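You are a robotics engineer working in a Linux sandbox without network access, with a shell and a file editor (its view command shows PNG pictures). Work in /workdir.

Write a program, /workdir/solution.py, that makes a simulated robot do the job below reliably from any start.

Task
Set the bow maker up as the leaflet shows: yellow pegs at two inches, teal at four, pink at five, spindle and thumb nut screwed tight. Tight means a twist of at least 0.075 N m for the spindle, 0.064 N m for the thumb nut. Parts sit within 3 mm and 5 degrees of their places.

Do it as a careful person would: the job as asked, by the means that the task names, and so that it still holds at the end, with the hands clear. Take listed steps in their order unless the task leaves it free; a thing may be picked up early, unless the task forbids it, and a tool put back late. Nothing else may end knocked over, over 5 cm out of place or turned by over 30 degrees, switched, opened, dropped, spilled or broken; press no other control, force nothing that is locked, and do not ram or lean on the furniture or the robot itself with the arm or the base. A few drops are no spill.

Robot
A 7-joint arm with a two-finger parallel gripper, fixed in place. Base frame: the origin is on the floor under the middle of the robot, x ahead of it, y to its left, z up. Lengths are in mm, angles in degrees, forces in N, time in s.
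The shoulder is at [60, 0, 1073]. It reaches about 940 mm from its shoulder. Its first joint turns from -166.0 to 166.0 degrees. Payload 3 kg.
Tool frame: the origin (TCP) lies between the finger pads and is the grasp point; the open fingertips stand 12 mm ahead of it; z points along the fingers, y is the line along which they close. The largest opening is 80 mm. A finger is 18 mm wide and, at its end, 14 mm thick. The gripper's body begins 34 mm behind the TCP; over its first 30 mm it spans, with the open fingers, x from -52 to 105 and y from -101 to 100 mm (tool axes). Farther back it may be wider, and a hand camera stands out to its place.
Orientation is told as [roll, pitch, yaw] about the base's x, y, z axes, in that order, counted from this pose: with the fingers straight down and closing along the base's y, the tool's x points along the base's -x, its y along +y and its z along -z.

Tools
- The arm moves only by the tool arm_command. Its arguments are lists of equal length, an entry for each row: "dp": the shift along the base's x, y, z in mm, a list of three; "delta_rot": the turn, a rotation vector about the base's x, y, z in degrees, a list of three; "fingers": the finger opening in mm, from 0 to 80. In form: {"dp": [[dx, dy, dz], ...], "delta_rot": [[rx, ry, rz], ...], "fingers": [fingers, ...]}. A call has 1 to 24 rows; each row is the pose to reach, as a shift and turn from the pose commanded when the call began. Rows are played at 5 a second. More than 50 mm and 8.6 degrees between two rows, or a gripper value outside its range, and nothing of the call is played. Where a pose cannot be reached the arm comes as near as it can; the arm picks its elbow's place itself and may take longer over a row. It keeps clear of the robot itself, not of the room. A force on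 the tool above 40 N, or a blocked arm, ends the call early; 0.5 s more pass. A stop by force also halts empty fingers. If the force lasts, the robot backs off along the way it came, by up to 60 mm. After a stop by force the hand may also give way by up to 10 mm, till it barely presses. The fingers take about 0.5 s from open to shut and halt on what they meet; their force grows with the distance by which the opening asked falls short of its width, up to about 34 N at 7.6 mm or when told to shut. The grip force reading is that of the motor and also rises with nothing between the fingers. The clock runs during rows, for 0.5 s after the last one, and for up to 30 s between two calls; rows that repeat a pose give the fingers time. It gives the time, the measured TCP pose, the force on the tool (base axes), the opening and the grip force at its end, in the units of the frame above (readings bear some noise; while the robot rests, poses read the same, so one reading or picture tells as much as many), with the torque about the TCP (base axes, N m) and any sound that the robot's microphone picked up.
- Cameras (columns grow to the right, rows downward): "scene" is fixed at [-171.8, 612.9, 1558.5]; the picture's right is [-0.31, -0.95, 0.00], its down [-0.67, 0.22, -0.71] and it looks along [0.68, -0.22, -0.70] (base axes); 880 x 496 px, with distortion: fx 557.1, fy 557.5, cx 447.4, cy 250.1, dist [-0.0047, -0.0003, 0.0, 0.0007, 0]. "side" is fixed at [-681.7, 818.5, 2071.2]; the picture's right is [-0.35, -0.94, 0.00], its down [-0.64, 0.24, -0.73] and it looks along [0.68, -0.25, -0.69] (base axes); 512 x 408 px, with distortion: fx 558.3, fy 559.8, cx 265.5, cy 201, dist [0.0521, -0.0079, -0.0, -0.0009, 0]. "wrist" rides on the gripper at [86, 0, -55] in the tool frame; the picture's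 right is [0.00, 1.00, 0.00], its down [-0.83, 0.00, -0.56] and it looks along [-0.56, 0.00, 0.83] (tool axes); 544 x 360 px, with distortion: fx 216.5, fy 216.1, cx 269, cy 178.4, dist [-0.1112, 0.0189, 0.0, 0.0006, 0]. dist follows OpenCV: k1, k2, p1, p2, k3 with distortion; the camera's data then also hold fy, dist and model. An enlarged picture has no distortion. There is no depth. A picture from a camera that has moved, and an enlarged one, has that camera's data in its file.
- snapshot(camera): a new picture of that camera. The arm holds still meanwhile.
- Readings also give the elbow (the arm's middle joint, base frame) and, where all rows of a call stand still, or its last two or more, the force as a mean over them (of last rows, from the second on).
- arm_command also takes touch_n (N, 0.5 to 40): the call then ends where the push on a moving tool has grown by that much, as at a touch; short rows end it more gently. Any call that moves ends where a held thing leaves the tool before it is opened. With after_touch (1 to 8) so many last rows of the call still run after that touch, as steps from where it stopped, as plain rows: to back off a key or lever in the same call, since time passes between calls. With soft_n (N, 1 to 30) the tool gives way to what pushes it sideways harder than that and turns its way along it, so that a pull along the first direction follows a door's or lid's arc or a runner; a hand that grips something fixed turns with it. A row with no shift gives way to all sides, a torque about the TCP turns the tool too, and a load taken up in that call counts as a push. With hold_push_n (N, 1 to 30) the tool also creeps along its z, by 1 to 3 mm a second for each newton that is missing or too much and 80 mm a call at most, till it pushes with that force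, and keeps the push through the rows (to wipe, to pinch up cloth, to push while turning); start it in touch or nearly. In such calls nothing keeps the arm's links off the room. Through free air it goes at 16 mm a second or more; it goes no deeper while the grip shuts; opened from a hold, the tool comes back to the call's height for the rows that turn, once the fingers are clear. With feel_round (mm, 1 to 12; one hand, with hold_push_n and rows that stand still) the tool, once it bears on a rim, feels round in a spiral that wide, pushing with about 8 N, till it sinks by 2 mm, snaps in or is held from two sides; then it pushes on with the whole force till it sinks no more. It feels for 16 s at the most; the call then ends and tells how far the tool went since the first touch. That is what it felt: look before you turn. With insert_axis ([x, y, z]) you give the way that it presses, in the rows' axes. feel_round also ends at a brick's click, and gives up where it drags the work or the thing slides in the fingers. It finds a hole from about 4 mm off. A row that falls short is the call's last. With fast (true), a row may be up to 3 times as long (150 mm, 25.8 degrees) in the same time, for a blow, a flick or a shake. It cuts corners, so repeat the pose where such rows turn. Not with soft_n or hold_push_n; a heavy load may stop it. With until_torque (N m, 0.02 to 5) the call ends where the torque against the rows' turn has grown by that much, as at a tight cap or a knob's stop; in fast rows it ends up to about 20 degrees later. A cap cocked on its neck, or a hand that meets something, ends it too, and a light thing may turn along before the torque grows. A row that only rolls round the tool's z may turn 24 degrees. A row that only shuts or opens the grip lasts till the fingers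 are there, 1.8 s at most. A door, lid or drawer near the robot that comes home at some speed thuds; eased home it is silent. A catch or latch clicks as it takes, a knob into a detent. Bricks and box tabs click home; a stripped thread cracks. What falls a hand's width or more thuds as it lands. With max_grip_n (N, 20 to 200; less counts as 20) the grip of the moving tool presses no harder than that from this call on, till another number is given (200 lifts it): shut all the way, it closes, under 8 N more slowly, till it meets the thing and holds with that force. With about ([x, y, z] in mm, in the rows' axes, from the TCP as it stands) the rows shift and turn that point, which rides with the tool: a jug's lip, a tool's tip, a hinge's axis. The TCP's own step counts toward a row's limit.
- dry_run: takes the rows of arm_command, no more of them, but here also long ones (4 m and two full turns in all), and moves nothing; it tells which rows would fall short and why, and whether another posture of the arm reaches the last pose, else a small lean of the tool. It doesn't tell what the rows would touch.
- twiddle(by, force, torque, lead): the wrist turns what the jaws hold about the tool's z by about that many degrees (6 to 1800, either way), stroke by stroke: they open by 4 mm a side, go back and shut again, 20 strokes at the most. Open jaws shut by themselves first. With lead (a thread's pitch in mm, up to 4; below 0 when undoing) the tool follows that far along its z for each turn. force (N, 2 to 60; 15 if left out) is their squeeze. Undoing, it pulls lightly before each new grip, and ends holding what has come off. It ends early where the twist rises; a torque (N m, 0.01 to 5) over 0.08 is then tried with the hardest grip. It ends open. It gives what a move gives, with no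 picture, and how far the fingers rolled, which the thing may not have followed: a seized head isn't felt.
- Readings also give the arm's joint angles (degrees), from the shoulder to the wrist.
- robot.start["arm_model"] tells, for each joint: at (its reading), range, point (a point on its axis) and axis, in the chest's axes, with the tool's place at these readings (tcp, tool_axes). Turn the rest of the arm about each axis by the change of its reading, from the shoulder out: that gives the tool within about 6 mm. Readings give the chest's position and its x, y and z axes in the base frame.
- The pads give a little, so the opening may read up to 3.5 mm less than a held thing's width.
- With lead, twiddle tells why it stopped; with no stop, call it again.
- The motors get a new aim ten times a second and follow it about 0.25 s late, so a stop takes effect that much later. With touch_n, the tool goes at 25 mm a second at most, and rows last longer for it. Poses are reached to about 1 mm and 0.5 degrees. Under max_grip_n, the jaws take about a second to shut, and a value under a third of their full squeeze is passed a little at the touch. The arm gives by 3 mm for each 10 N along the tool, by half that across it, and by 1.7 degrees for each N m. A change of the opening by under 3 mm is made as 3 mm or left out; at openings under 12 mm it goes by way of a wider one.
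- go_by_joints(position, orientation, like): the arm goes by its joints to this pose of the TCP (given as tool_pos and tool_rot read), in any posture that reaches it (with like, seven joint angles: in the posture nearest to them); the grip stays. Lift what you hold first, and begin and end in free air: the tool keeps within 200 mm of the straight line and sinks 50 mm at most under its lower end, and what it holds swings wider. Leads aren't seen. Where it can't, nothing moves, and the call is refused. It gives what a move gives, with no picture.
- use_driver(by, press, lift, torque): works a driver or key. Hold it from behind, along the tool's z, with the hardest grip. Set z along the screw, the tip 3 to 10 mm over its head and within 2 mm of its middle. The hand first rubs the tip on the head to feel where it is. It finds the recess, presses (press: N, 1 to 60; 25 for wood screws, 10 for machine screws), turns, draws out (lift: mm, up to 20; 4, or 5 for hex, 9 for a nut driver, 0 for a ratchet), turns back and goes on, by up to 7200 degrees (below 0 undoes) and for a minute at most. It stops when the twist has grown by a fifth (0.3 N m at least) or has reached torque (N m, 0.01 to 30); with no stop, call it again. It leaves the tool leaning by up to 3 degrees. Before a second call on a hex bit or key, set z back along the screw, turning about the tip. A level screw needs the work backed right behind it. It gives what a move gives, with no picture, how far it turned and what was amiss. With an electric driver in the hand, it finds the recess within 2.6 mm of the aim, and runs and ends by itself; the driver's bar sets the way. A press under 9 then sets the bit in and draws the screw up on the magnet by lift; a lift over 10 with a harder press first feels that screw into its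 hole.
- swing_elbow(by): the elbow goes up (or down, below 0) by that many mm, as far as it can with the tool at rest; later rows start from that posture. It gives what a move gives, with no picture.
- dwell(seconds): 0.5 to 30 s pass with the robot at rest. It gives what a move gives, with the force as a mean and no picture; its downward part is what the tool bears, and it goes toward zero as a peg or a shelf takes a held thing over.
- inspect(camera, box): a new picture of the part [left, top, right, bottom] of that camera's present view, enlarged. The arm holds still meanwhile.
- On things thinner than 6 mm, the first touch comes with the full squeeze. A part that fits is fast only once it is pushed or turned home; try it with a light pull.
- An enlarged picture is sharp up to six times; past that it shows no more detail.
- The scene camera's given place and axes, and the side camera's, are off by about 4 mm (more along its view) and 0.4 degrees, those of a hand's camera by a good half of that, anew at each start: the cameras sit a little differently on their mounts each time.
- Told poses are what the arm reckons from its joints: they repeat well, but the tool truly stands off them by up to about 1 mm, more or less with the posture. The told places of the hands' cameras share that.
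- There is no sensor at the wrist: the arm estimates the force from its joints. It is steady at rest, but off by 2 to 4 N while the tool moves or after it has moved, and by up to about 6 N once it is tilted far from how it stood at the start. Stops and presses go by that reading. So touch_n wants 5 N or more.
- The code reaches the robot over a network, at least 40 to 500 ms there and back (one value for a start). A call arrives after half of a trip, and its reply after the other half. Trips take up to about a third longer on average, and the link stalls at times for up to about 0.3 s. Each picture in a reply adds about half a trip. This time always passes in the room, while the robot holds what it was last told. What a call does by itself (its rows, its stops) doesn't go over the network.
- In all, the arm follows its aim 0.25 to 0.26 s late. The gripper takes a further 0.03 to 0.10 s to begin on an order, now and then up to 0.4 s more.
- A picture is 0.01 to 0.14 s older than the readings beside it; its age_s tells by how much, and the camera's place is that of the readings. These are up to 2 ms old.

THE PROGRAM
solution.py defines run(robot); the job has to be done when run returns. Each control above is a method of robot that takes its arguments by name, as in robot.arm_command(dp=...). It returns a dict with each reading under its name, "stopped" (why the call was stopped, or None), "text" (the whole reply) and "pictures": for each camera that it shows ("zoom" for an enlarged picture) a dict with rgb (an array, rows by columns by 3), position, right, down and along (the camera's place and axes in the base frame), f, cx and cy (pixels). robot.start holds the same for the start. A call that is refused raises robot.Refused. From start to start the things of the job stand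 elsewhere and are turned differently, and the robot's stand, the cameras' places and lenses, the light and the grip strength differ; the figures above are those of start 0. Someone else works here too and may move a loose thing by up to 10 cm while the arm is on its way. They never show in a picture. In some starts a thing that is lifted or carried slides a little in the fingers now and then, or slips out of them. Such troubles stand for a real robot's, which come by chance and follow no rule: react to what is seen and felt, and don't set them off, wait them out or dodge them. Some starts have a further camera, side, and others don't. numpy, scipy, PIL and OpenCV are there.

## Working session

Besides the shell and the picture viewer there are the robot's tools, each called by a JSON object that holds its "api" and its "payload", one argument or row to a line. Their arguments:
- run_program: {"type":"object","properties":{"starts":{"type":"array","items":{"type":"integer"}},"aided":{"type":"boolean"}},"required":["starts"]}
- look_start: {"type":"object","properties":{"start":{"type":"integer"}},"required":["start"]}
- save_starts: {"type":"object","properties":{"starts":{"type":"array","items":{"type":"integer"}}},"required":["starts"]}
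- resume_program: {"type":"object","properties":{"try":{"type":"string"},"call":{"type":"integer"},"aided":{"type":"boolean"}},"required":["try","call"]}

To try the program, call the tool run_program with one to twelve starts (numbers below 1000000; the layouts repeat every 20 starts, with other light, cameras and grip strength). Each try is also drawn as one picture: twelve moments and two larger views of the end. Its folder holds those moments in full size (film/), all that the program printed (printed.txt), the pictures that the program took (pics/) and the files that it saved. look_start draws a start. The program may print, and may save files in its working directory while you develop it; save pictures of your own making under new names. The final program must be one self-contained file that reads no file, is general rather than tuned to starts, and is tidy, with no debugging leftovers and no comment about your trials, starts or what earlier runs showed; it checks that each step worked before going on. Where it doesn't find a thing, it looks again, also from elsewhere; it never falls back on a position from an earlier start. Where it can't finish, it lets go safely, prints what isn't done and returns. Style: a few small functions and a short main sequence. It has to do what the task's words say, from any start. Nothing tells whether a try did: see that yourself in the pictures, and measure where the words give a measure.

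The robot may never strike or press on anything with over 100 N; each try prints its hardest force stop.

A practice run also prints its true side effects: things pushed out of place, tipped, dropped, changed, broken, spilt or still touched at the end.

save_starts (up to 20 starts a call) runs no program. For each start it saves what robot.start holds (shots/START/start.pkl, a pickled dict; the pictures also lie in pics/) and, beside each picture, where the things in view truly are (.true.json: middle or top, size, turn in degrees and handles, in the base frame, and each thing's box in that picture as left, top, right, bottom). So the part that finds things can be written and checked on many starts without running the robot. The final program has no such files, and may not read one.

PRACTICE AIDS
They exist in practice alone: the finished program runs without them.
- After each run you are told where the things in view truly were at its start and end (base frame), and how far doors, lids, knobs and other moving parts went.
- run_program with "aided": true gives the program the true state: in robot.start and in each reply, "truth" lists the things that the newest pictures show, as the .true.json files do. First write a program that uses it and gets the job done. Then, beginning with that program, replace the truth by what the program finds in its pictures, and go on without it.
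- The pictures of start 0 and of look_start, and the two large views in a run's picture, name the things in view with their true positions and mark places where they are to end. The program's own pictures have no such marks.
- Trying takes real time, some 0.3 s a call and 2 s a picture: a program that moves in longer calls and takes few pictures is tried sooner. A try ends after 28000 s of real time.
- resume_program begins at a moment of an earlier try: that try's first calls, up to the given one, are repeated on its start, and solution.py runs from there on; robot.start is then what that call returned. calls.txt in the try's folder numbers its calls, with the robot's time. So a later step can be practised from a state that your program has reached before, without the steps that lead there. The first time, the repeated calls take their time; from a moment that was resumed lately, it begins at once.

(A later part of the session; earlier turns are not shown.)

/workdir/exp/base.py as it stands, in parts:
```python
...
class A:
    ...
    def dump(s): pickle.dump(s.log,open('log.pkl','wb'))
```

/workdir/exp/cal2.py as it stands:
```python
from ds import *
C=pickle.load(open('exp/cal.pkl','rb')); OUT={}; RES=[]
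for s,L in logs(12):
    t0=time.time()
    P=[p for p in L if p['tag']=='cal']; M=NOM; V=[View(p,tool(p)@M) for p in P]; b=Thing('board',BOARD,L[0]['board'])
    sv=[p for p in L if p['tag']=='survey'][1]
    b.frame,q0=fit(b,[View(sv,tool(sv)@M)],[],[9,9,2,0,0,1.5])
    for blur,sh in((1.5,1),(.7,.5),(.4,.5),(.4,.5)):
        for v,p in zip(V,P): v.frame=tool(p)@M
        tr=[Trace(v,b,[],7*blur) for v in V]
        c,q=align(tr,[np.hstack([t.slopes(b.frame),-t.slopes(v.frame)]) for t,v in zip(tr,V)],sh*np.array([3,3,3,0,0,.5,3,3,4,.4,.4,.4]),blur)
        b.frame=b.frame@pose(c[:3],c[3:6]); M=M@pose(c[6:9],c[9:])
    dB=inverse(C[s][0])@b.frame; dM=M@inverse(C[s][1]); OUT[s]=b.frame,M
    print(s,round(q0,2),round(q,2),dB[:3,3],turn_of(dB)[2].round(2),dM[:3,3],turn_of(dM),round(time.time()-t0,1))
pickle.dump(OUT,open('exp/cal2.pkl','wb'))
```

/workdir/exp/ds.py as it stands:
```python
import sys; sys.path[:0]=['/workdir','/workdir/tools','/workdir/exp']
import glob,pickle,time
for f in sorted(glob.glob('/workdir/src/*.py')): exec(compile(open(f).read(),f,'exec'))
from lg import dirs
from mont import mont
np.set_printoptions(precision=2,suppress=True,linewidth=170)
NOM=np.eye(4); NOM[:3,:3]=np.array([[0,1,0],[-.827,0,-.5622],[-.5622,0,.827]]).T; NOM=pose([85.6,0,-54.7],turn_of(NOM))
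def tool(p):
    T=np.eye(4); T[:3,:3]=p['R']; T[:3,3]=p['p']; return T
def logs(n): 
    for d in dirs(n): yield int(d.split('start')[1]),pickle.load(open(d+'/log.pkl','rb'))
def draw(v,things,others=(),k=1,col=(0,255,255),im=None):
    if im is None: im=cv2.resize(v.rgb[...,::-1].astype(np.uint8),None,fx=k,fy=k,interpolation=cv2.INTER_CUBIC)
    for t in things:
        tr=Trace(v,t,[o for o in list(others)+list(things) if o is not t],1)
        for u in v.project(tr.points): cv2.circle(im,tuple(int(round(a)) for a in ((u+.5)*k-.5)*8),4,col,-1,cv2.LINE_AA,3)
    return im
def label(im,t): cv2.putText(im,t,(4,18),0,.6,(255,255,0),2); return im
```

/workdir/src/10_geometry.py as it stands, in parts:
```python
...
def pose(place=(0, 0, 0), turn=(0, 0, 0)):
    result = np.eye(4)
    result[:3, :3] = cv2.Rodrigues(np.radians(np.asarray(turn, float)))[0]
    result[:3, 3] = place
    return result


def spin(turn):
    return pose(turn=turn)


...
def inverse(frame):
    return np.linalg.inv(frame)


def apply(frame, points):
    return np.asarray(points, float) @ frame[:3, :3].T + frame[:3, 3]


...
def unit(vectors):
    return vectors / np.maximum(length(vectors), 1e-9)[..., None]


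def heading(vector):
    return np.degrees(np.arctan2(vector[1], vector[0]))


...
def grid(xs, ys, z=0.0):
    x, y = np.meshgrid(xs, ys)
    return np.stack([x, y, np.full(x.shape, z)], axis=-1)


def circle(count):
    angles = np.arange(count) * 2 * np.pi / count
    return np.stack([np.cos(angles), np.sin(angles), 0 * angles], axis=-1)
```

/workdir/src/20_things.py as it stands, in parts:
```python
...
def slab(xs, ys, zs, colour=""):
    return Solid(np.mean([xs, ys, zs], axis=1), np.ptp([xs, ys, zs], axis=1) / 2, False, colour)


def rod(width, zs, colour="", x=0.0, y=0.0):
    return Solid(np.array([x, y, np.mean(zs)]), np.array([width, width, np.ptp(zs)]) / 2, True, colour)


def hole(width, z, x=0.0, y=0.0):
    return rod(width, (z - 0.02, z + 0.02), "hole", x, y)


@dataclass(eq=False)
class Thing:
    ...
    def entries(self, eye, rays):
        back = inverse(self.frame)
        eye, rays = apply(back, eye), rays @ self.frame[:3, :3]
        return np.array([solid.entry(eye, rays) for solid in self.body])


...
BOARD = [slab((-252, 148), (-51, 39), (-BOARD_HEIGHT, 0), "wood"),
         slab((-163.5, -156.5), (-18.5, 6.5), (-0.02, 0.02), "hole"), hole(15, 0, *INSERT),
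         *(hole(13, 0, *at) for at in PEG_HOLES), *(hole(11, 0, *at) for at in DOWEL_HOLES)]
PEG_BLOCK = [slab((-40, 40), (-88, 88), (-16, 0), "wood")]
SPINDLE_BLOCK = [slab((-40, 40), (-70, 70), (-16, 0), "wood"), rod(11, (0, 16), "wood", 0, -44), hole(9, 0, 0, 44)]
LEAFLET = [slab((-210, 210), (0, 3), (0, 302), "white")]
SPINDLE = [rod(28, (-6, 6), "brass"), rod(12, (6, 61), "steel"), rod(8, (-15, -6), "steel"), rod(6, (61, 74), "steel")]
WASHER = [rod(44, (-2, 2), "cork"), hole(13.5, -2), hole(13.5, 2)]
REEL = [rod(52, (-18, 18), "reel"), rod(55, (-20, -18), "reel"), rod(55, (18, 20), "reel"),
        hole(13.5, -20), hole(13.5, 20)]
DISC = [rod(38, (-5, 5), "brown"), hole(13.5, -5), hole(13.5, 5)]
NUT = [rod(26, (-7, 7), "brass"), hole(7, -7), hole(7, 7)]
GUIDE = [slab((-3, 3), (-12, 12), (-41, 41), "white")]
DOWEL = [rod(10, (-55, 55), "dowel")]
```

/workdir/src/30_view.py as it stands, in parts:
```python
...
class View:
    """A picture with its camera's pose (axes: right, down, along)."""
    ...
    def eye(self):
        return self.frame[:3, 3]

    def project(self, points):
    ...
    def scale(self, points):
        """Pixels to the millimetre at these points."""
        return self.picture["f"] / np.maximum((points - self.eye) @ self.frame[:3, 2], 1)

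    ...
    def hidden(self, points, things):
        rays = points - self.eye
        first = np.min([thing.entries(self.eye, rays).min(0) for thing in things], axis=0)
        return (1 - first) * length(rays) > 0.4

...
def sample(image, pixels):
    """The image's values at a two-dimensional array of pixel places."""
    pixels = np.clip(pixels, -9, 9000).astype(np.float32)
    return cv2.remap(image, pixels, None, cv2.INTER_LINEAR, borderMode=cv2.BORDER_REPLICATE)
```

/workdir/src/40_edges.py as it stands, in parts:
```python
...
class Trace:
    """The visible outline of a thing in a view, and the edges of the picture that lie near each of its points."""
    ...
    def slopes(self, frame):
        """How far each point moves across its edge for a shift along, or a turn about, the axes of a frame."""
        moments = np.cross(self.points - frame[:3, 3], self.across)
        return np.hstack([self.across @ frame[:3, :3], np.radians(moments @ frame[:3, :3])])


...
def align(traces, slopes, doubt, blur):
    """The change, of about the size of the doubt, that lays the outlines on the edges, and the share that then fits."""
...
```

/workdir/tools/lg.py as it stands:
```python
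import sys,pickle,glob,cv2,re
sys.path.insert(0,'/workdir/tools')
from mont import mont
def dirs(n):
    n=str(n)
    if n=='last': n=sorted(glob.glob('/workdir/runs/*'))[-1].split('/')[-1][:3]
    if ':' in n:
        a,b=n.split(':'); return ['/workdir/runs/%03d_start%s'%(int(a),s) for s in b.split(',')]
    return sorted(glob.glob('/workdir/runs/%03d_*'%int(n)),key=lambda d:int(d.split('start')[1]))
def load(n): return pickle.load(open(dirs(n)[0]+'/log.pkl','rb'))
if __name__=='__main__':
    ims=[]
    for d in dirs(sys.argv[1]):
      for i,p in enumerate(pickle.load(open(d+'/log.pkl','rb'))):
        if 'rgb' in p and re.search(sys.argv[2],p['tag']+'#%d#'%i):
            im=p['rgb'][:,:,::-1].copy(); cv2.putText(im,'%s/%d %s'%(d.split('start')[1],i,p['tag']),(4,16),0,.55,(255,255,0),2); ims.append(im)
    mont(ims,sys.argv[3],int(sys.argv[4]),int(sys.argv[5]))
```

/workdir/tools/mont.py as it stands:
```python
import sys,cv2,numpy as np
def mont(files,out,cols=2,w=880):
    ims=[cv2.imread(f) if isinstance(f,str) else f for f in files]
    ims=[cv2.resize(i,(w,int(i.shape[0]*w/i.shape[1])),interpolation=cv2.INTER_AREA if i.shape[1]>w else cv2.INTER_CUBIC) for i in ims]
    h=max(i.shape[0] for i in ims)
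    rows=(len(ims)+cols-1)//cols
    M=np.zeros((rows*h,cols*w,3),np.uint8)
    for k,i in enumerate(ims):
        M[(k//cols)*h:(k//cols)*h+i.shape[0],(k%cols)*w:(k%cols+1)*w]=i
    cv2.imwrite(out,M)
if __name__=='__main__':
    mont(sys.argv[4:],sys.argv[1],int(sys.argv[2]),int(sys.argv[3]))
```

```bash
cd /workdir && sed -i 's/length(rays) > 0.4/length(rays) > 1.0/' src/30_view.py && python3 - <<'E'
p='src/20_things.py'; s=open(p).read()
s=s.replace("hole(13, 0, *at)","hole(13, -0.5, *at)").replace("hole(11, 0, *at)","hole(11, -0.5, *at)").replace("(-0.02, 0.02), \"hole\"","(-0.52, -0.48), \"hole\""); open(p,'w').write(s)
E
python3 exp/cal2.py | cut -c1-60; cat > exp/t2.py <<'E'
from ds import *
import collections
C=pickle.load(open('exp/cal2.pkl','rb')); R=collections.defaultdict(list)
print(np.array([C[s][0][2,3] for s in C]))
def resid(v,t,others,key,R,reach=2):
    for k,so in enumerate(t.solids):
        one=Thing('x',[so,rod(.1,(9000,9001),'x')],t.frame); tr=Trace(v,one,[t]+others,reach)
        if len(tr.points)==0: continue
        m=tr.strengths*np.exp(-.5*(tr.offsets/(reach/2.5))**2); o=tr.offsets[np.arange(len(m)),m.argmax(1)]; ok=(m.max(1)>.3)&(tr.pixel<.7)
        p=apply(inverse(t.frame),tr.points)-so.middle; a=tr.across@t.frame[:3,:3]
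        if so.round: J=np.c_[a,(unit(p*[1,1,0])*a).sum(1),0*o,a[:,2]*np.sign(p[:,2])*(abs(abs(p[:,2])-so.half[2])<1e-3)*(so.half[2]>.1)]
        else: J=np.c_[a,a*np.sign(p)*(abs(abs(p)-so.half)<1e-3)*(so.half>.1)]
        R[key,k].append(np.c_[J,o][ok])
def report(R):
  for k,r in R.items():
    r=np.vstack(r); J,o=r[:,:6],r[:,6]; w=np.ones(len(o))
    if len(o)<10: continue
    for i in range(10): x=np.linalg.solve((J.T*w)@J+np.eye(6),(J.T*w)@o); w=1/(1+((o-J@x)/.3)**2)
    print(k,len(o),'shift',x[:3],'grow',x[3:],'mad',np.median(abs(o-J@x)).round(2))
if __name__=='__main__':
  for s,L in logs(12):
    B,M=C[s]
    for p in L[3:]:
        v=View(p,tool(p)@M); b=Thing('b',BOARD,B); b.frame,q=fit(b,[v],[],[.5,.5,0,0,0,0]); resid(v,b,[],'board',R)
  report(R)
E
python3 exp/t2.py
```

```text
1 0.83 0.86 [-0.3  -0.1  -0.51] 0.26 [-0.1  -0.01 -0.22] [ 0
2 0.64 0.73 [-0.18 -0.17 -0.27] 0.05 [ 0.04  0.36 -0.27] [ 0
3 0.82 0.84 [-0.17 -0.15 -0.24] -0.15 [-0.02  0.16 -0.37] [0
5 0.67 0.78 [-0.27 -0.13 -0.21] 0.22 [ 0.1 -0.  -0.3] [ 0.01
6 0.79 0.83 [-0.15 -0.14 -0.21] -0.14 [ 0.01  0.19 -0.27] [0
8 0.69 0.72 [-0.28 -0.16 -0.29] -0.01 [ 0.17  0.   -0.11] [ 
10 0.84 0.87 [-0.09 -0.08 -0.4 ] 0.04 [ 0.04  0.19 -0.27] [0
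12 0.74 0.82 [-0.25 -0.11 -0.15] 0.29 [-0.14 -0.1  -0.42] [ 
14 0.86 0.85 [-0.03 -0.13 -0.41] -0.14 [ 0.04  0.18 -0.21] [
15 0.85 0.84 [-0.11 -0.11 -0.43] -0.02 [-0.14  0.05 -0.19] [
16 0.76 0.83 [-0.13 -0.04 -0.4 ] -0.13 [ 0.04  0.28 -0.28] [
18 0.77 0.81 [-0.15 -0.13 -0.17] -0.26 [ 0.33 -0.08 -0.33] [
[761.8  761.96 761.43 762.15 762.77 762.01 762.1  762.06 761.53 761.46 762.89 762.19]
('board', 0) 7932 shift [0.07 0.09 0.1 ] grow [ 0.1 -0.  -0.2] mad 0.09
('board', 1) 1284 shift [-0.09 -0.25  0.13] grow [ 0.25 -0.03  0.  ] mad 0.1
('board', 2) 939 shift [0.03 0.04 0.04] grow [-0.05  0.    0.  ] mad 0.04
('board', 3) 1736 shift [ 0.02 -0.   -0.08] grow [-0.24  0.    0.  ] mad 0.08
('board', 4) 1784 shift [ 0.02 -0.01 -0.06] grow [-0.23  0.    0.  ] mad 0.08
('board', 5) 1558 shift [ 0.02 -0.08  0.02] grow [-0.22  0.    0.  ] mad 0.09
('board', 6) 962 shift [ 0.02 -0.33  0.26] grow [-0.22  0.    0.  ] mad 0.1
('board', 7) 1774 shift [ 0.07 -0.1   0.07] grow [-0.26  0.    0.  ] mad 0.09
('board', 8) 1925 shift [ 0.06 -0.12  0.09] grow [-0.25  0.    0.  ] mad 0.08
('board', 9) 2075 shift [ 0.06 -0.07 -0.05] grow [-0.24  0.    0.  ] mad 0.08
('board', 10) 1528 shift [ 0.09 -0.11 -0.01] grow [-0.26  0.    0.  ] mad 0.09
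('board', 11) 1394 shift [-0.   -0.03 -0.02] grow [-0.24  0.    0.  ] mad 0.08
('board', 12) 2763 shift [ 0.01 -0.04 -0.02] grow [-0.25  0.    0.  ] mad 0.08
```

```bash
cd /workdir && sed -i 's/hole(13, -0.5/hole(12.5, -0.5/; s/hole(11, -0.5/hole(10.5, -0.5/' src/20_things.py && python3 exp/cal2.py >/dev/null; cat >> exp/ds.py <<'E'
def truth_things(L):
    seen={}
    for p in L:
        for t in p.get('truth') or []: seen[t['name'],tuple(t['centre'])]=t
    out=[]; T={t['name']:t for t in seen.values()}
    for t in seen.values():
        n=t['name']; F=pose(t['centre'],t['yaw']*Z)
        if n=='spindle': F=F@spin(t['tilt']*Y)@pose([0,0,-29.5])
        if n=='peg block': F=F@pose([0,0,8])
        if n=='leaflet': F=F@pose([0,-57,-148],-14*X)
        sol={'spindle':SPINDLE,'peg block':PEG_BLOCK,'leaflet':LEAFLET,'cork washer':WASHER,'dotted ribbon reel':REEL,'wooden disc':DISC,'thumb nut':NUT,'ribbon guide':GUIDE,'tall dowel':DOWEL,'loop peg':[rod(12,(-31,31),'peg')]}.get(n)
        if sol: out.append(Thing(n,sol,F))
    w=np.array(T['cork washer']['centre']); g=np.array(T['ribbon guide']['centre']); d=unit((g-w)*[1,1,0])
    out.append(Thing('spindle block',SPINDLE_BLOCK,pose([*(w+44*d)[:2],756],(heading(d)-90)*Z)))
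    return out
E
cat > exp/t3.py <<'E'
from ds import *
C=pickle.load(open('exp/cal2.pkl','rb')); ims=[]
for s,L in logs('12:1,10,14'):
    B,M=C[s]; W=truth_things(L)+[Thing('board',BOARD,B)]
    print([t.name for t in W if 'peg' not in t.name])
    for p in [p for p in L if p['tag'] in('survey',)][1:2]+[p for p in L if p['tag'] in('near ribbon guide','near peg block')]:
        ims.append(draw(View(p,tool(p)@M),W))
mont(ims,'v/a.png',3,600)
E
python3 exp/t3.py
```

```text
['tall dowel', 'tall dowel', 'ribbon guide', 'cork washer', 'dotted ribbon reel', 'wooden disc', 'spindle', 'thumb nut', 'leaflet', 'spindle block', 'board']
['tall dowel', 'tall dowel', 'ribbon guide', 'cork washer', 'dotted ribbon reel', 'wooden disc', 'spindle', 'thumb nut', 'leaflet', 'spindle block', 'board']
['tall dowel', 'tall dowel', 'ribbon guide', 'cork washer', 'dotted ribbon reel', 'wooden disc', 'spindle', 'thumb nut', 'leaflet', 'spindle block', 'board']
```

View /workdir/v/a.png

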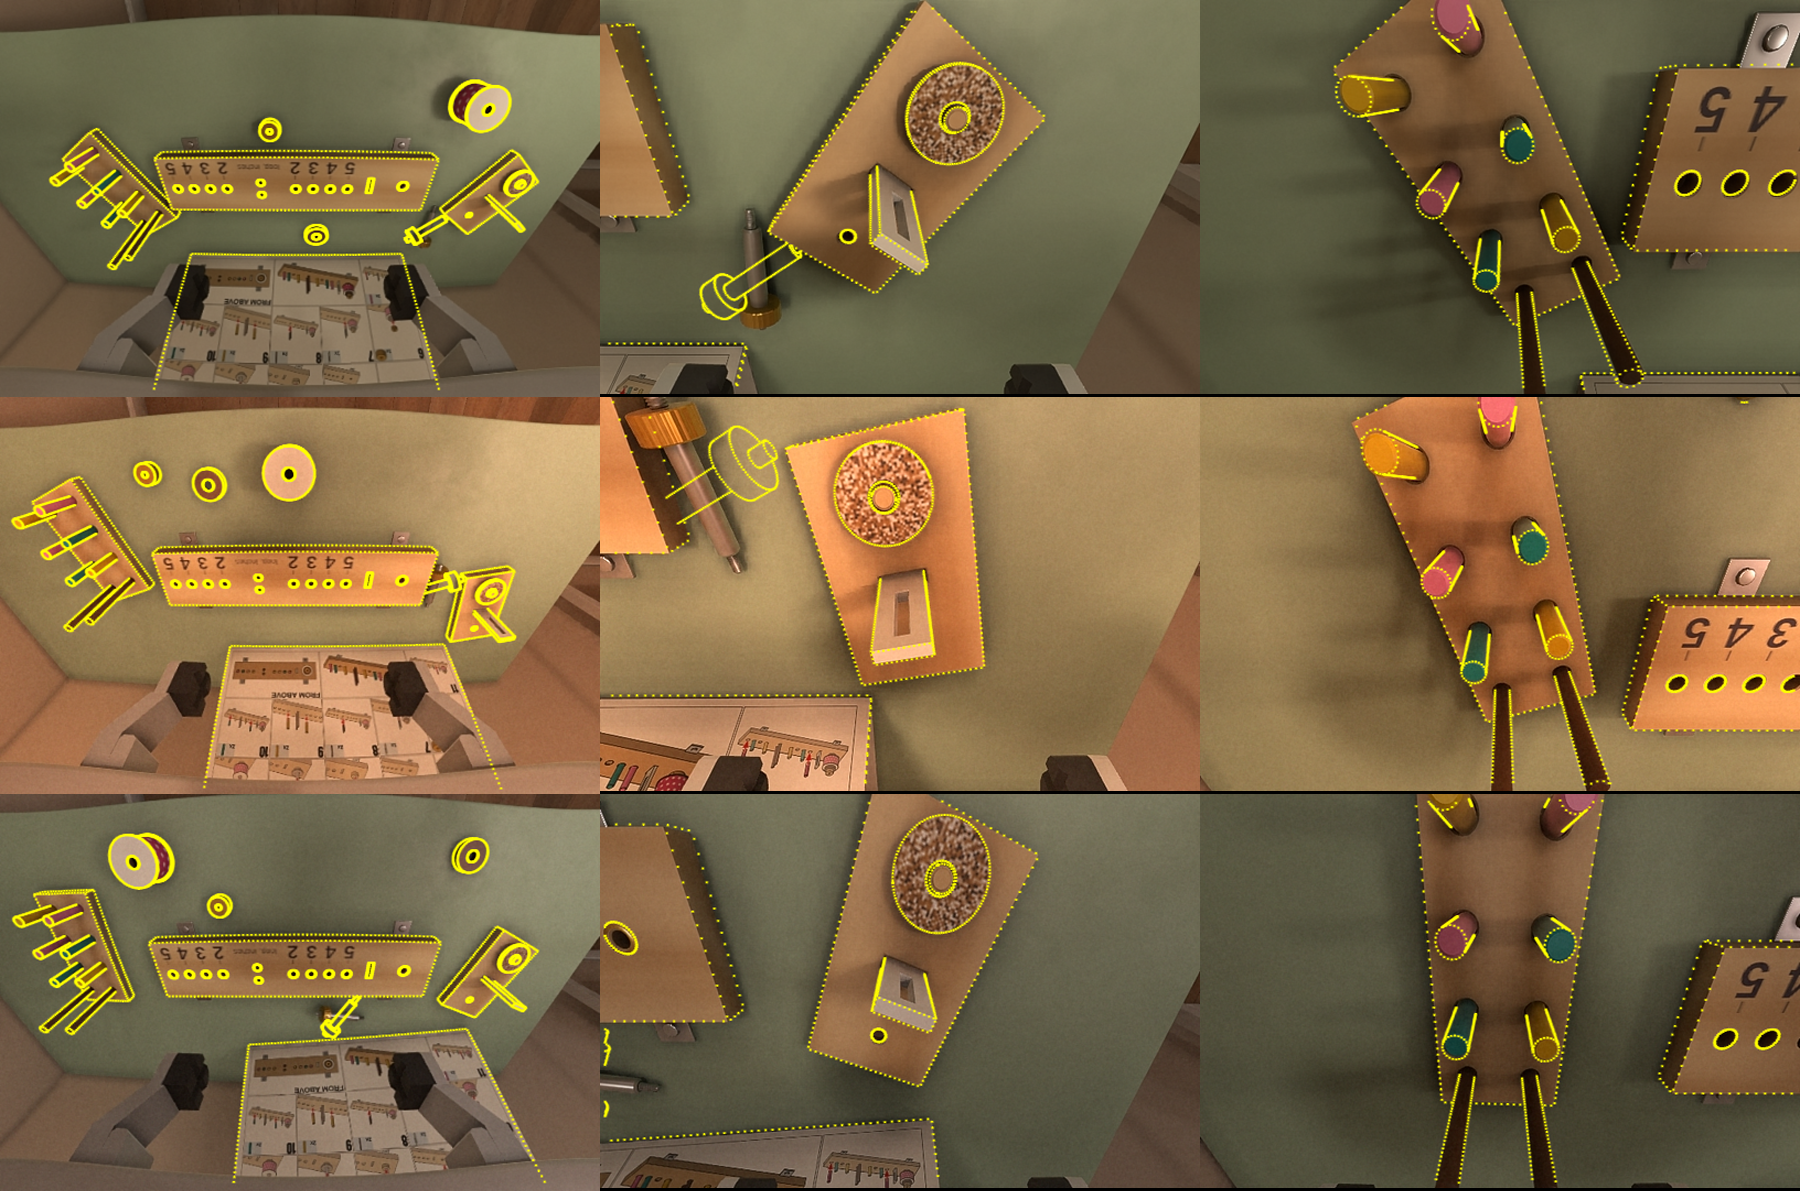

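```bash
cd /workdir && cat > exp/t4.py <<'E'
from ds import *
from t2 import resid,report
import collections
C=pickle.load(open('exp/cal2.pkl','rb')); R=collections.defaultdict(list); E=collections.defaultdict(list); OUT={}
for s,L in logs(12):
    B,M=C[s]; W=truth_things(L)+[Thing('board',BOARD,B)]; V={p['tag']:View(p,tool(p)@M) for p in L[3:]}
    dz=B[2,3]-762
    for t in W[:-1]: t.frame[2,3]+=dz
    for t in W[:-1]:
        tag={'cork washer':'ribbon guide','spindle block':'ribbon guide','loop peg':'peg block','tall dowel':'peg block'}.get(t.name,t.name); O=[o for o in W if o is not t]
        vs=[View(p,tool(p)@M) for p in L if p['tag']=='survey'] if t.name=='leaflet' else [V['near '+tag]]
        if t.name=='spindle':
            c=apply(t.frame,[0,0,29.5]); best=[]
            for y in range(0,360,8):
                u=t.at(pose(c,y*Z)@spin(98*Y)@pose([0,0,-29.5])); tr=Trace(vs[0],u,[],4); best.append((align([tr],[tr.slopes(u.frame)],np.ones(6)*.01,1.2)[1],y,u.frame))
            t.frame=max(best)[2]; F,q=fit(t,vs,O,[2,2,0,0,0,4]); t.frame=F; F,q=fit(t,vs,O,[1,1,0,0,0,1]); e=apply(F,[0,0,29.5])-c
        else:
            F,q=fit(t,vs,O,[2,2,0,0,0,0 if t.solids[0].round else 2]); e=F[:3,3]-t.place
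        t.frame=F; E[t.name].append([*e[:2],q]); resid(vs[0],t,O,t.name,R)
        if t.name=='loop peg':
            v=[View(p,tool(p)@M) for p in L if p['tag']=='survey'][0]; r,g,b=sample(v.rgb,v.project(apply(F,[[[0,0,28]]])))[0,0]
            t.solids=[rod(12,(-31,31),'teal' if g>r else 'pink' if b>.6*g else 'yellow')]
    OUT[s]=[(t.name,t.solids[0].colour,t.frame) for t in W]
pickle.dump(OUT,open('exp/worlds.pkl','wb'))
for k,e in E.items(): e=np.array(e); print(k,'mean',e.mean(0),'sd',e.std(0),'max',abs(e[:,:2]).max().round(2),'qmin',e[:,2].min().round(2))
report(R)
E
python3 exp/t4.py
```

```text
[761.79 761.93 761.42 762.12 762.78 761.98 762.09 762.04 761.52 761.45 762.87 762.12]
tall dowel mean [1.58 1.64 0.9 ] sd [0.84 0.8  0.03] max 3.11 qmin 0.85
loop peg mean [-0.51 -0.1   0.85] sd [0.68 0.56 0.07] max 2.02 qmin 0.63
ribbon guide mean [-0.54  0.2   0.88] sd [0.57 0.43 0.05] max 1.64 qmin 0.81
cork washer mean [-0.29  0.24  0.62] sd [0.57 0.53 0.03] max 1.16 qmin 0.57
dotted ribbon reel mean [-0.36 -0.07  0.78] sd [0.59 0.35 0.04] max 1.43 qmin 0.7
wooden disc mean [-0.12  0.15  0.83] sd [0.58 0.54 0.03] max 1.15 qmin 0.8
spindle mean [-0.29  0.24  0.69] sd [0.61 0.62 0.04] max 1.52 qmin 0.62
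thumb nut mean [-0.02  0.21  0.8 ] sd [0.49 0.34 0.02] max 1.03 qmin 0.76
peg block mean [-0.11  0.06  0.95] sd [0.69 0.5  0.03] max 1.32 qmin 0.9
leaflet mean [1.65 1.34 0.56] sd [0.91 0.77 0.04] max 3.15 qmin 0.47
spindle block mean [-0.02  0.36  0.71] sd [0.8  0.42 0.07] max 1.37 qmin 0.59
('tall dowel', 0) 1141 shift [ 0.   -0.   -0.08] grow [-0.1   0.   -0.08] mad 0.04
('loop peg', 0) 6127 shift [-0.02 -0.01 -0.09] grow [-0.11  0.   -0.09] mad 0.1
('ribbon guide', 0) 1467 shift [ 0.    0.   -0.01] grow [-0.02 -0.01 -0.01] mad 0.07
('cork washer', 0) 1419 shift [0.05 0.03 0.08] grow [-0.19  0.   -0.58] mad 0.2
('cork washer', 2) 738 shift [ 0.14 -0.03 -0.03] grow [0.29 0.   0.  ] mad 0.12
('dotted ribbon reel', 0) 601 shift [-0.04  0.    0.22] grow [ 0.12  0.   -0.22] mad 0.1
('dotted ribbon reel', 1) 1119 shift [-0.05 -0.01  0.8 ] grow [ 0.15  0.   -0.93] mad 0.09
('dotted ribbon reel', 2) 2024 shift [-0.05 -0.02  0.84] grow [ 0.25  0.   -0.17] mad 0.13
('dotted ribbon reel', 4) 840 shift [-0.08 -0.01  0.32] grow [-0.13  0.    0.  ] mad 0.13
('wooden disc', 0) 1805 shift [-0.01  0.    0.36] grow [-0.16  0.   -0.34] mad 0.06
('wooden disc', 2) 840 shift [ 0.01  0.01 -0.66] grow [-0.16  0.    0.  ] mad 0.04
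('spindle', 0) 1420 shift [-0.39  0.01  0.02] grow [-0.27  0.   -0.14] mad 0.15
('spindle', 1) 1112 shift [ 0.04 -0.02 -0.33] grow [-0.02  0.    0.19] mad 0.07
('spindle', 2) 269 shift [-0.13  0.03  0.06] grow [-0.35  0.   -0.05] mad 0.22
('spindle', 3) 305 shift [ 0.13  0.01 -0.18] grow [-0.29  0.   -0.27] mad 0.23
('thumb nut', 0) 1428 shift [ 0.01 -0.01  0.04] grow [-0.12  0.   -0.64] mad 0.1
('thumb nut', 2) 432 shift [-0.01 -0.02 -0.68] grow [-0.25  0.    0.  ] mad 0.04
('peg block', 0) 819 shift [ 0.   -0.17  0.17] grow [ 0.06 -0.21 -0.2 ] mad 0.04
('spindle block', 0) 1097 shift [-0.01  0.02  0.1 ] grow [-0.01  0.06 -0.29] mad 0.04
('spindle block', 1) 416 shift [-0.05 -0.06 -0.38] grow [-0.42  0.   -0.38] mad 0.2
('spindle block', 2) 214 shift [-0.03  0.39  0.18] grow [-0.04  0.    0.  ] mad 0.31
```

```bash
cd /workdir && python3 - <<'E'
p='src/20_things.py'; s=open(p).read()
s=s[:s.index('SPINDLE = [')]+'''SPINDLE = [rod(27.6, (-6, 6), "brass"), rod(12, (6, 61), "steel"),
           rod(7.5, (-15, -6), "steel"), rod(5.6, (61, 74), "steel")]
WASHER = [rod(43.8, (-2, 2), "cork"), *bore(14, 2)]
REEL = [rod(52, (-19, 19), "reel"), rod(55.2, (-20, -19), "reel"), rod(55.2, (19, 20), "reel"), *bore(13.2, 20)]
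DISC = [rod(37.8, (-5, 5), "brown"), *bore(13.2, 4.5)]
NUT = [rod(25.8, (-7, 7), "brass"), *bore(6.5, 6.5)]
GUIDE = [slab((-3, 3), (-12, 12), (-41, 41), "white")]
DOWEL = [rod(9.8, (-55, 55), "dowel")]
'''
s=s.replace('''@dataclass(eq=False)''','''def bore(width, end):
    return hole(width, -end), hole(width, end)


@dataclass(eq=False)''')
open(p,'w').write(s)
E
cat >> exp/ds.py <<'E'
def world(s):
    SOL={'spindle':SPINDLE,'peg block':PEG_BLOCK,'leaflet':LEAFLET,'cork washer':WASHER,'dotted ribbon reel':REEL,'wooden disc':DISC,'thumb nut':NUT,'ribbon guide':GUIDE,'tall dowel':DOWEL,'spindle block':SPINDLE_BLOCK,'board':BOARD}
    return [Thing(n,SOL.get(n) or [rod(11.8,(-31,31),c)],F) for n,c,F in pickle.load(open('/workdir/exp/worlds.pkl','rb'))[s]]
E
cat > exp/t5.py <<'E'
from ds import *
import collections, matplotlib
E
python3 exp/t5.py 2>&1 | tail -1; cat > exp/t5.py <<'E'
from ds import *
import collections
C=pickle.load(open('exp/cal2.pkl','rb')); S=collections.defaultdict(list)
def feat(c): t=np.log(c+10); return np.stack([t[...,0]-t[...,1],t[...,2]-t[...,1],t.mean(-1)],-1)
for s,L in logs(12):
    B,M=C[s]; W=world(s)+[Thing('table',[slab((-400,400),(-170,130),(-50,-22),'table')],B)]; cols=np.array([so.colour for t in W for so in t.body]); ref=None
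    for p in L[3:]:
        if p['tag'] in('cal','fing'): continue
        v=View(p,tool(p)@M); px=grid(np.arange(0,v.size[0],2.),np.arange(0,v.size[1] if p['tag']!='survey' else 236,2.))[...,:2]
        K=np.array([[p['f'],0,p['cx']],[0,p.get('fy',p['f']),p['cy']],[0,0,1]]); n=cv2.undistortPoints(px.reshape(-1,1,2),K,np.array(p.get('dist',[0]*5),float)).reshape(px.shape)
        rays=np.dstack([n,np.ones(px.shape[:2])])@v.frame[:3,:3].T
        D=np.concatenate([t.entries(v.eye,rays) for t in W]); lab=np.where(np.isfinite(D.min(0)),cols[D.argmin(0)],'')
        f=feat(sample(cv2.GaussianBlur(v.rgb,(0,0),.8*max(1,np.median(v.scale(v.eye+rays*np.minimum(D.min(0),400)[...,None])))),px))
        if ref is None: ref=np.median(f[lab=='table'],0)
        for c in set(cols):
            m=cv2.erode((lab==c).astype(np.uint8),np.ones((3,3) if p['tag']!='survey' or c in('table','wood') else (2,2)))>0; x=f[m]-ref
            if len(x): S[c].append(x[np.random.randint(0,len(x),min(len(x),150))])
pal=dict(table=(0,160,0),wood=(120,180,230),brass=(0,140,255),steel=(160,160,160),cork=(60,90,140),reel=(255,0,255),brown=(0,0,200),white=(255,255,255),dowel=(255,100,0),yellow=(0,255,255),teal=(200,200,0),pink=(200,150,255))
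im=np.zeros((800,1600,3),np.uint8)
for c in pal:
    x=np.vstack(S[c]); print(c,np.median(x,0),np.percentile(x,5,0),np.percentile(x,95,0),np.corrcoef(x.T)[[0,0,1],[1,2,2]])
    for a,b,l in x[np.random.randint(0,len(x),2000)]:
        cv2.circle(im,(int(330+a*350),int(250-b*400)),1,pal[c],-1); cv2.circle(im,(int(1130+a*350),int(300-l*250)),1,pal[c],-1)
for i,c in enumerate(pal): cv2.putText(im,c,(10,500+22*i),0,.6,pal[c],2)
cv2.imwrite('v/a.png',im); pickle.dump({c:np.vstack(x) for c,x in S.items()},open('exp/cols.pkl','wb'))
E
python3 exp/t5.py
```

```text
ModuleNotFoundError: No module named 'matplotlib'
table [-0.01  0.01  0.03] [-0.02 -0.03 -0.36] [0.03 0.04 0.32] [-0.02 -0.45  0.57]
wood [ 0.26 -0.12  0.17] [ 0.22 -0.2  -0.49] [ 0.32 -0.08  0.41] [-0.63 -0.47  0.6 ]
brass [ 0.33 -0.64 -0.42] [ 0.14 -0.8  -0.86] [ 0.41 -0.25  0.16] [-0.73 -0.23  0.41]
steel [ 0.13  0.07 -0.11] [ 0.02 -0.02 -0.46] [0.18 0.17 0.37] [-0.27 -0.29  0.75]
cork [ 0.29 -0.04  0.09] [ 0.22 -0.15 -0.24] [0.37 0.04 0.35] [-0.94 -0.71  0.66]
reel [0.12 0.13 0.4 ] [ 0.    0.08 -0.76] [0.98 0.45 0.69] [ 0.86 -0.71 -0.44]
brown [ 0.36 -0.06 -0.41] [ 0.12 -0.17 -1.24] [0.43 0.09 0.05] [-0.56  0.03  0.53]
white [0.12 0.08 0.11] [ 0.09 -0.05 -0.34] [0.24 0.11 0.39] [-0.81 -0.26  0.39]
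dowel [ 0.4  -0.22 -0.94] [ 0.07 -0.3  -1.28] [ 0.45 -0.01 -0.14] [-0.89 -0.87  0.82]
yellow [ 0.33 -1.11 -0.33] [ 0.27 -1.48 -0.75] [ 0.38 -0.49  0.02] [-0.32 -0.67  0.32]
teal [-0.59  0.12 -0.48] [-0.94 -0.01 -0.8 ] [-0.03  0.16 -0.17] [-0.87 -0.01  0.15]
pink [ 0.61  0.35 -0.  ] [ 0.47  0.06 -0.4 ] [0.67 0.4  0.26] [ 0.64 -0.01  0.56]
```

View /workdir/v/a.png

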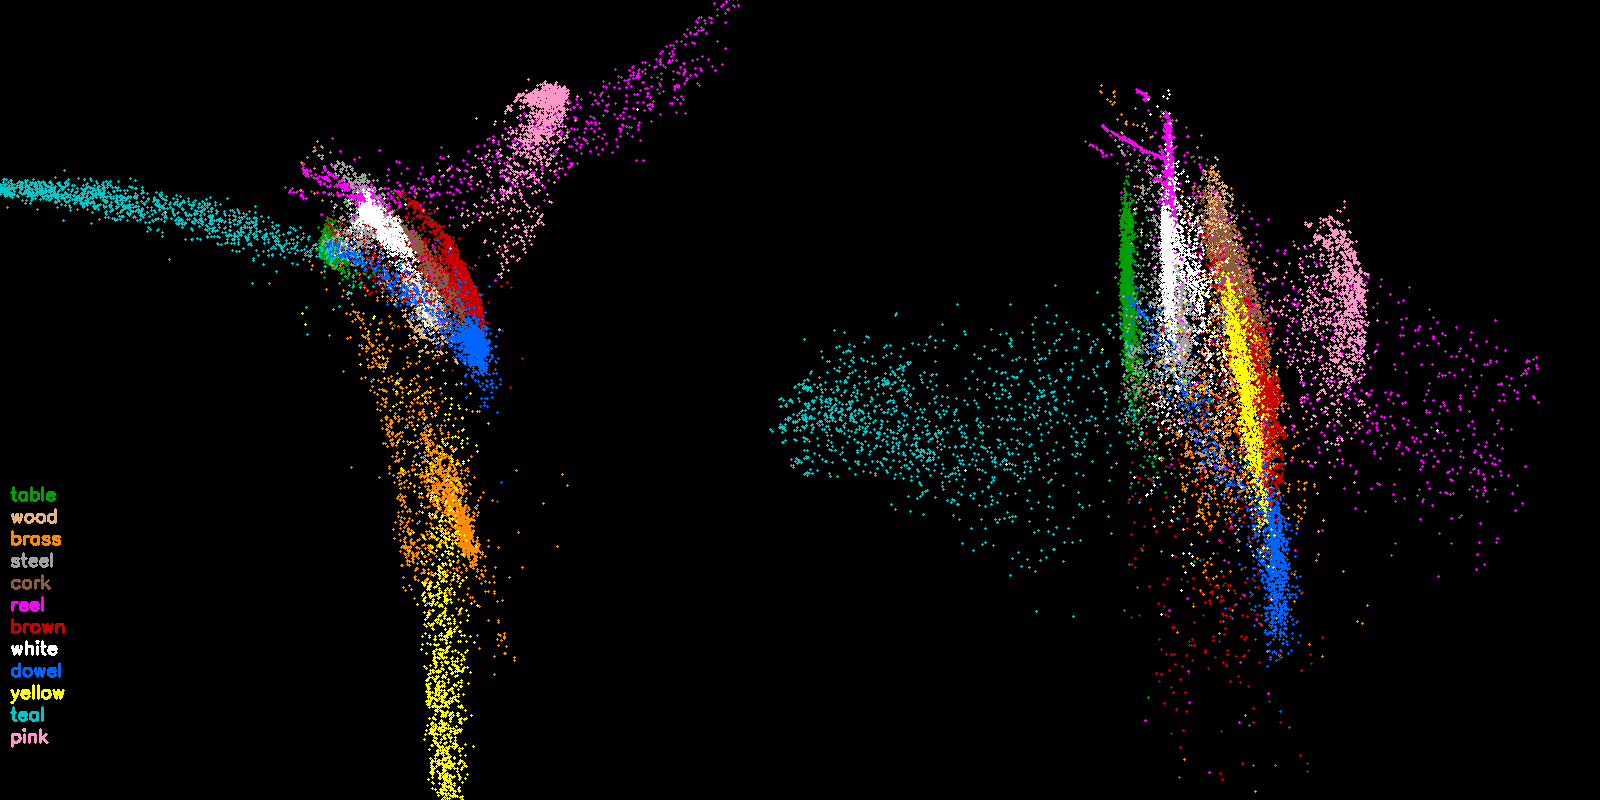

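```bash
cd /workdir && grep -h -i -E "rolled|strokes" runs/00[6-9]*/printed.txt runs/01[01]*/printed.txt | cut -c1-260 | head -20; cat exp/e6.py; cat runs/011_start0/calls.txt | tail -8 | cut -c1-200; python3 tools/lg.py 12:1,10,14 'near ribbon' v/a.png 3 544 ; cat > exp/t6.py <<'E'
from ds import *
C=pickle.load(open('exp/cal2.pkl','rb')); ims=[]
for s,L in logs('12:1,3,6,10,12,15,16,18'):
    B,M=C[s]; W=world(s); g=[t for t in W if t.name=='ribbon guide'][0]
    p=[p for p in L if p['tag']=='near ribbon guide'][0]; v=View(p,tool(p)@M); sx=np.sign(apply(inverse(g.frame),v.eye)[0])
    G=grid(np.arange(-16,16,.2),np.arange(45,-45,-.2),3*sx)[...,[2,0,1]]; ims.append(sample(v.rgb,v.project(apply(g.frame,G)))[...,::-1].astype(np.uint8))
cv2.imwrite('v/a.png',np.hstack(ims))
E
python3 exp/t6.py
```

```text
   >> ['mean force: [1.4, -1.41, -0.65]', 'joint angles: [42.7, 33.5, 14.7, 110.7, -13.0, 37.8, -39.2]', 'fingers rolled: 120.0', 'strokes: 2', 'stopped: the grip shut on nothing']
   >> ['mean force: [1.41, -1.43, -0.66]', 'joint angles: [42.7, 33.5, 14.7, 110.7, -13.0, 37.8, -39.2]', 'fingers rolled: 0.0', 'strokes: 0', 'stopped: the jaws are shut, and hold nothing']
   >> ['mean force: [1.43, -1.43, -0.62]', 'joint angles: [42.7, 33.5, 14.7, 110.7, -13.0, 37.8, -39.2]', 'fingers rolled: 0.0', 'strokes: 0', 'stopped: the jaws are shut, and hold nothing']
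   >> ['mean force: [1.45, -1.42, -0.66]', 'joint angles: [42.7, 33.5, 14.7, 110.7, -13.0, 37.8, -39.2]', 'fingers rolled: 0.0', 'strokes: 0', 'stopped: the jaws are shut, and hold nothing']
   >> ['mean force: [0.9, -1.05, -0.23]', 'joint angles: [76.9, 36.1, -20.4, 110.0, 22.0, 37.9, 118.7]', 'stops so far: 1, the hardest at 48 N', 'fingers rolled: 1070.0', 'strokes: 7']
   >> ['mean force: [0.79, -0.1, -1.01]', 'joint angles: [51.4, 34.3, 5.9, 110.9, -5.2, 35.4, 18.9]', 'stops so far: 1, the hardest at 48 N', 'fingers rolled: 775.0', 'strokes: 7', 'stopped: the twist at the wrist rose to the torque asked for']
   >> ['mean force: [1.08, -1.25, -1.11]', 'joint angles: [55.6, 34.1, 1.7, 111.0, -1.4, 35.2, 38.9]', 'stops so far: 1, the hardest at 48 N', 'fingers rolled: 13.0', 'strokes: 2', 'stopped: the twist at the wrist rose to the torque asked for']
   >> ['mean force: [1.31, -1.11, -1.21]', 'joint angles: [50.1, 31.0, 7.3, 111.4, -5.9, 38.0, 31.2]', 'stops so far: 1, the hardest at 48 N', 'fingers rolled: 90.0', 'strokes: 2']
   >> ['mean force: [0.92, -0.93, -0.97]', 'joint angles: [63.7, 31.0, -6.7, 111.4, 5.6, 37.8, 113.9]', 'stops so far: 1, the hardest at 48 N', 'fingers rolled: 90.0', 'strokes: 2']
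   >> ['mean force: [0.83, -0.59, -0.14]', 'joint angles: [58.0, 30.8, -0.8, 111.5, 0.2, 37.7, 87.8]', 'stops so far: 1, the hardest at 48 N', 'fingers rolled: 90.0', 'strokes: 2']
   >> ['mean force: [-0.74, -0.63, -0.5]', 'joint angles: [69.1, 31.6, -12.2, 111.1, 9.8, 38.5, 111.5]', 'stops so far: 1, the hardest at 48 N', 'fingers rolled: 90.0', 'strokes: 2']
   >> ['mean force: [-0.09, -0.67, -1.18]', 'joint angles: [47.6, 31.5, 9.9, 111.2, -8.4, 38.0, 18.1]', 'stops so far: 1, the hardest at 48 N', 'fingers rolled: 0.0', 'strokes: 2', 'stopped: the twist at the wrist rose to the torque asked for']
   >> ['mean force: [-0.68, -0.26, -0.89]', 'joint angles: [60.6, 31.1, -3.4, 111.4, 2.9, 37.7, 100.4]', 'stops so far: 1, the hardest at 48 N', 'fingers rolled: 90.0', 'strokes: 2']
def run(robot):
    a=A(robot); a.f=0; a.r.start['pictures']={'scene':robot.snapshot(camera='scene')['pictures']['scene']}
    try:
        h=B(-210,-6.2); H=lambda z: np.r_[h[:2],z]; z=842
        def yaw():
            a.zoom(H(840),18,tag='n'); return [t['yaw'] for t in a.log[-1]['truth'] if t['name']=='thumb nut']
        a.grip(36); turn(a,-200,step=24); a.move(H(z),down(140)); 
        print('free',[turn(a,4,step=2)['ft_torque'][2] for k in range(8)])
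        a.move(H(z),down(140)); a.grip(0,max_grip_n=200)
        for d in(40,40,8,4,4,4,4,4,4,4,4,10,10):
            r=turn(a,d,step=8); print(d,r['tool_rot'][2],r['ft_torque'][2],r['gripper_width'],yaw(),[k for k in r if k not in robot.start], end=' | ')
        print()
        for tq in(.15,.2,.25,.3,.4,.6):
            turn(a,3); y=a.last['tool_rot'][2]; r=turn(a,12,step=1,until_torque=tq); print(tq,round(y-r['tool_rot'][2],1),r['ft_torque'][2],bool(r['stopped']),yaw(),end=' | ')
        for tq in(.15,.2,.25):
            a.grip(36); a.move(H(z),down(45))
            r=a.take(robot.twiddle(by=60,lead=1,torque=tq,force=20)); print(tq,r['fingers rolled'],r['stopped'],yaw())
        a.move(H(z),down(45)); a.grip(0,max_grip_n=20)
        for d in(-3,-3,-10,-10,40):
            r=turn(a,d,step=8); print(d,r['tool_rot'][2],r['ft_torque'][2],yaw(),end=' | ')
    finally: a.dump()
238 528.8 s arm_command
239 529.0 s inspect
240 530.3 s arm_command
241 530.5 s inspect
242 531.8 s arm_command
243 532.1 s inspect
244 534.6 s arm_command
245 534.8 s inspect
```

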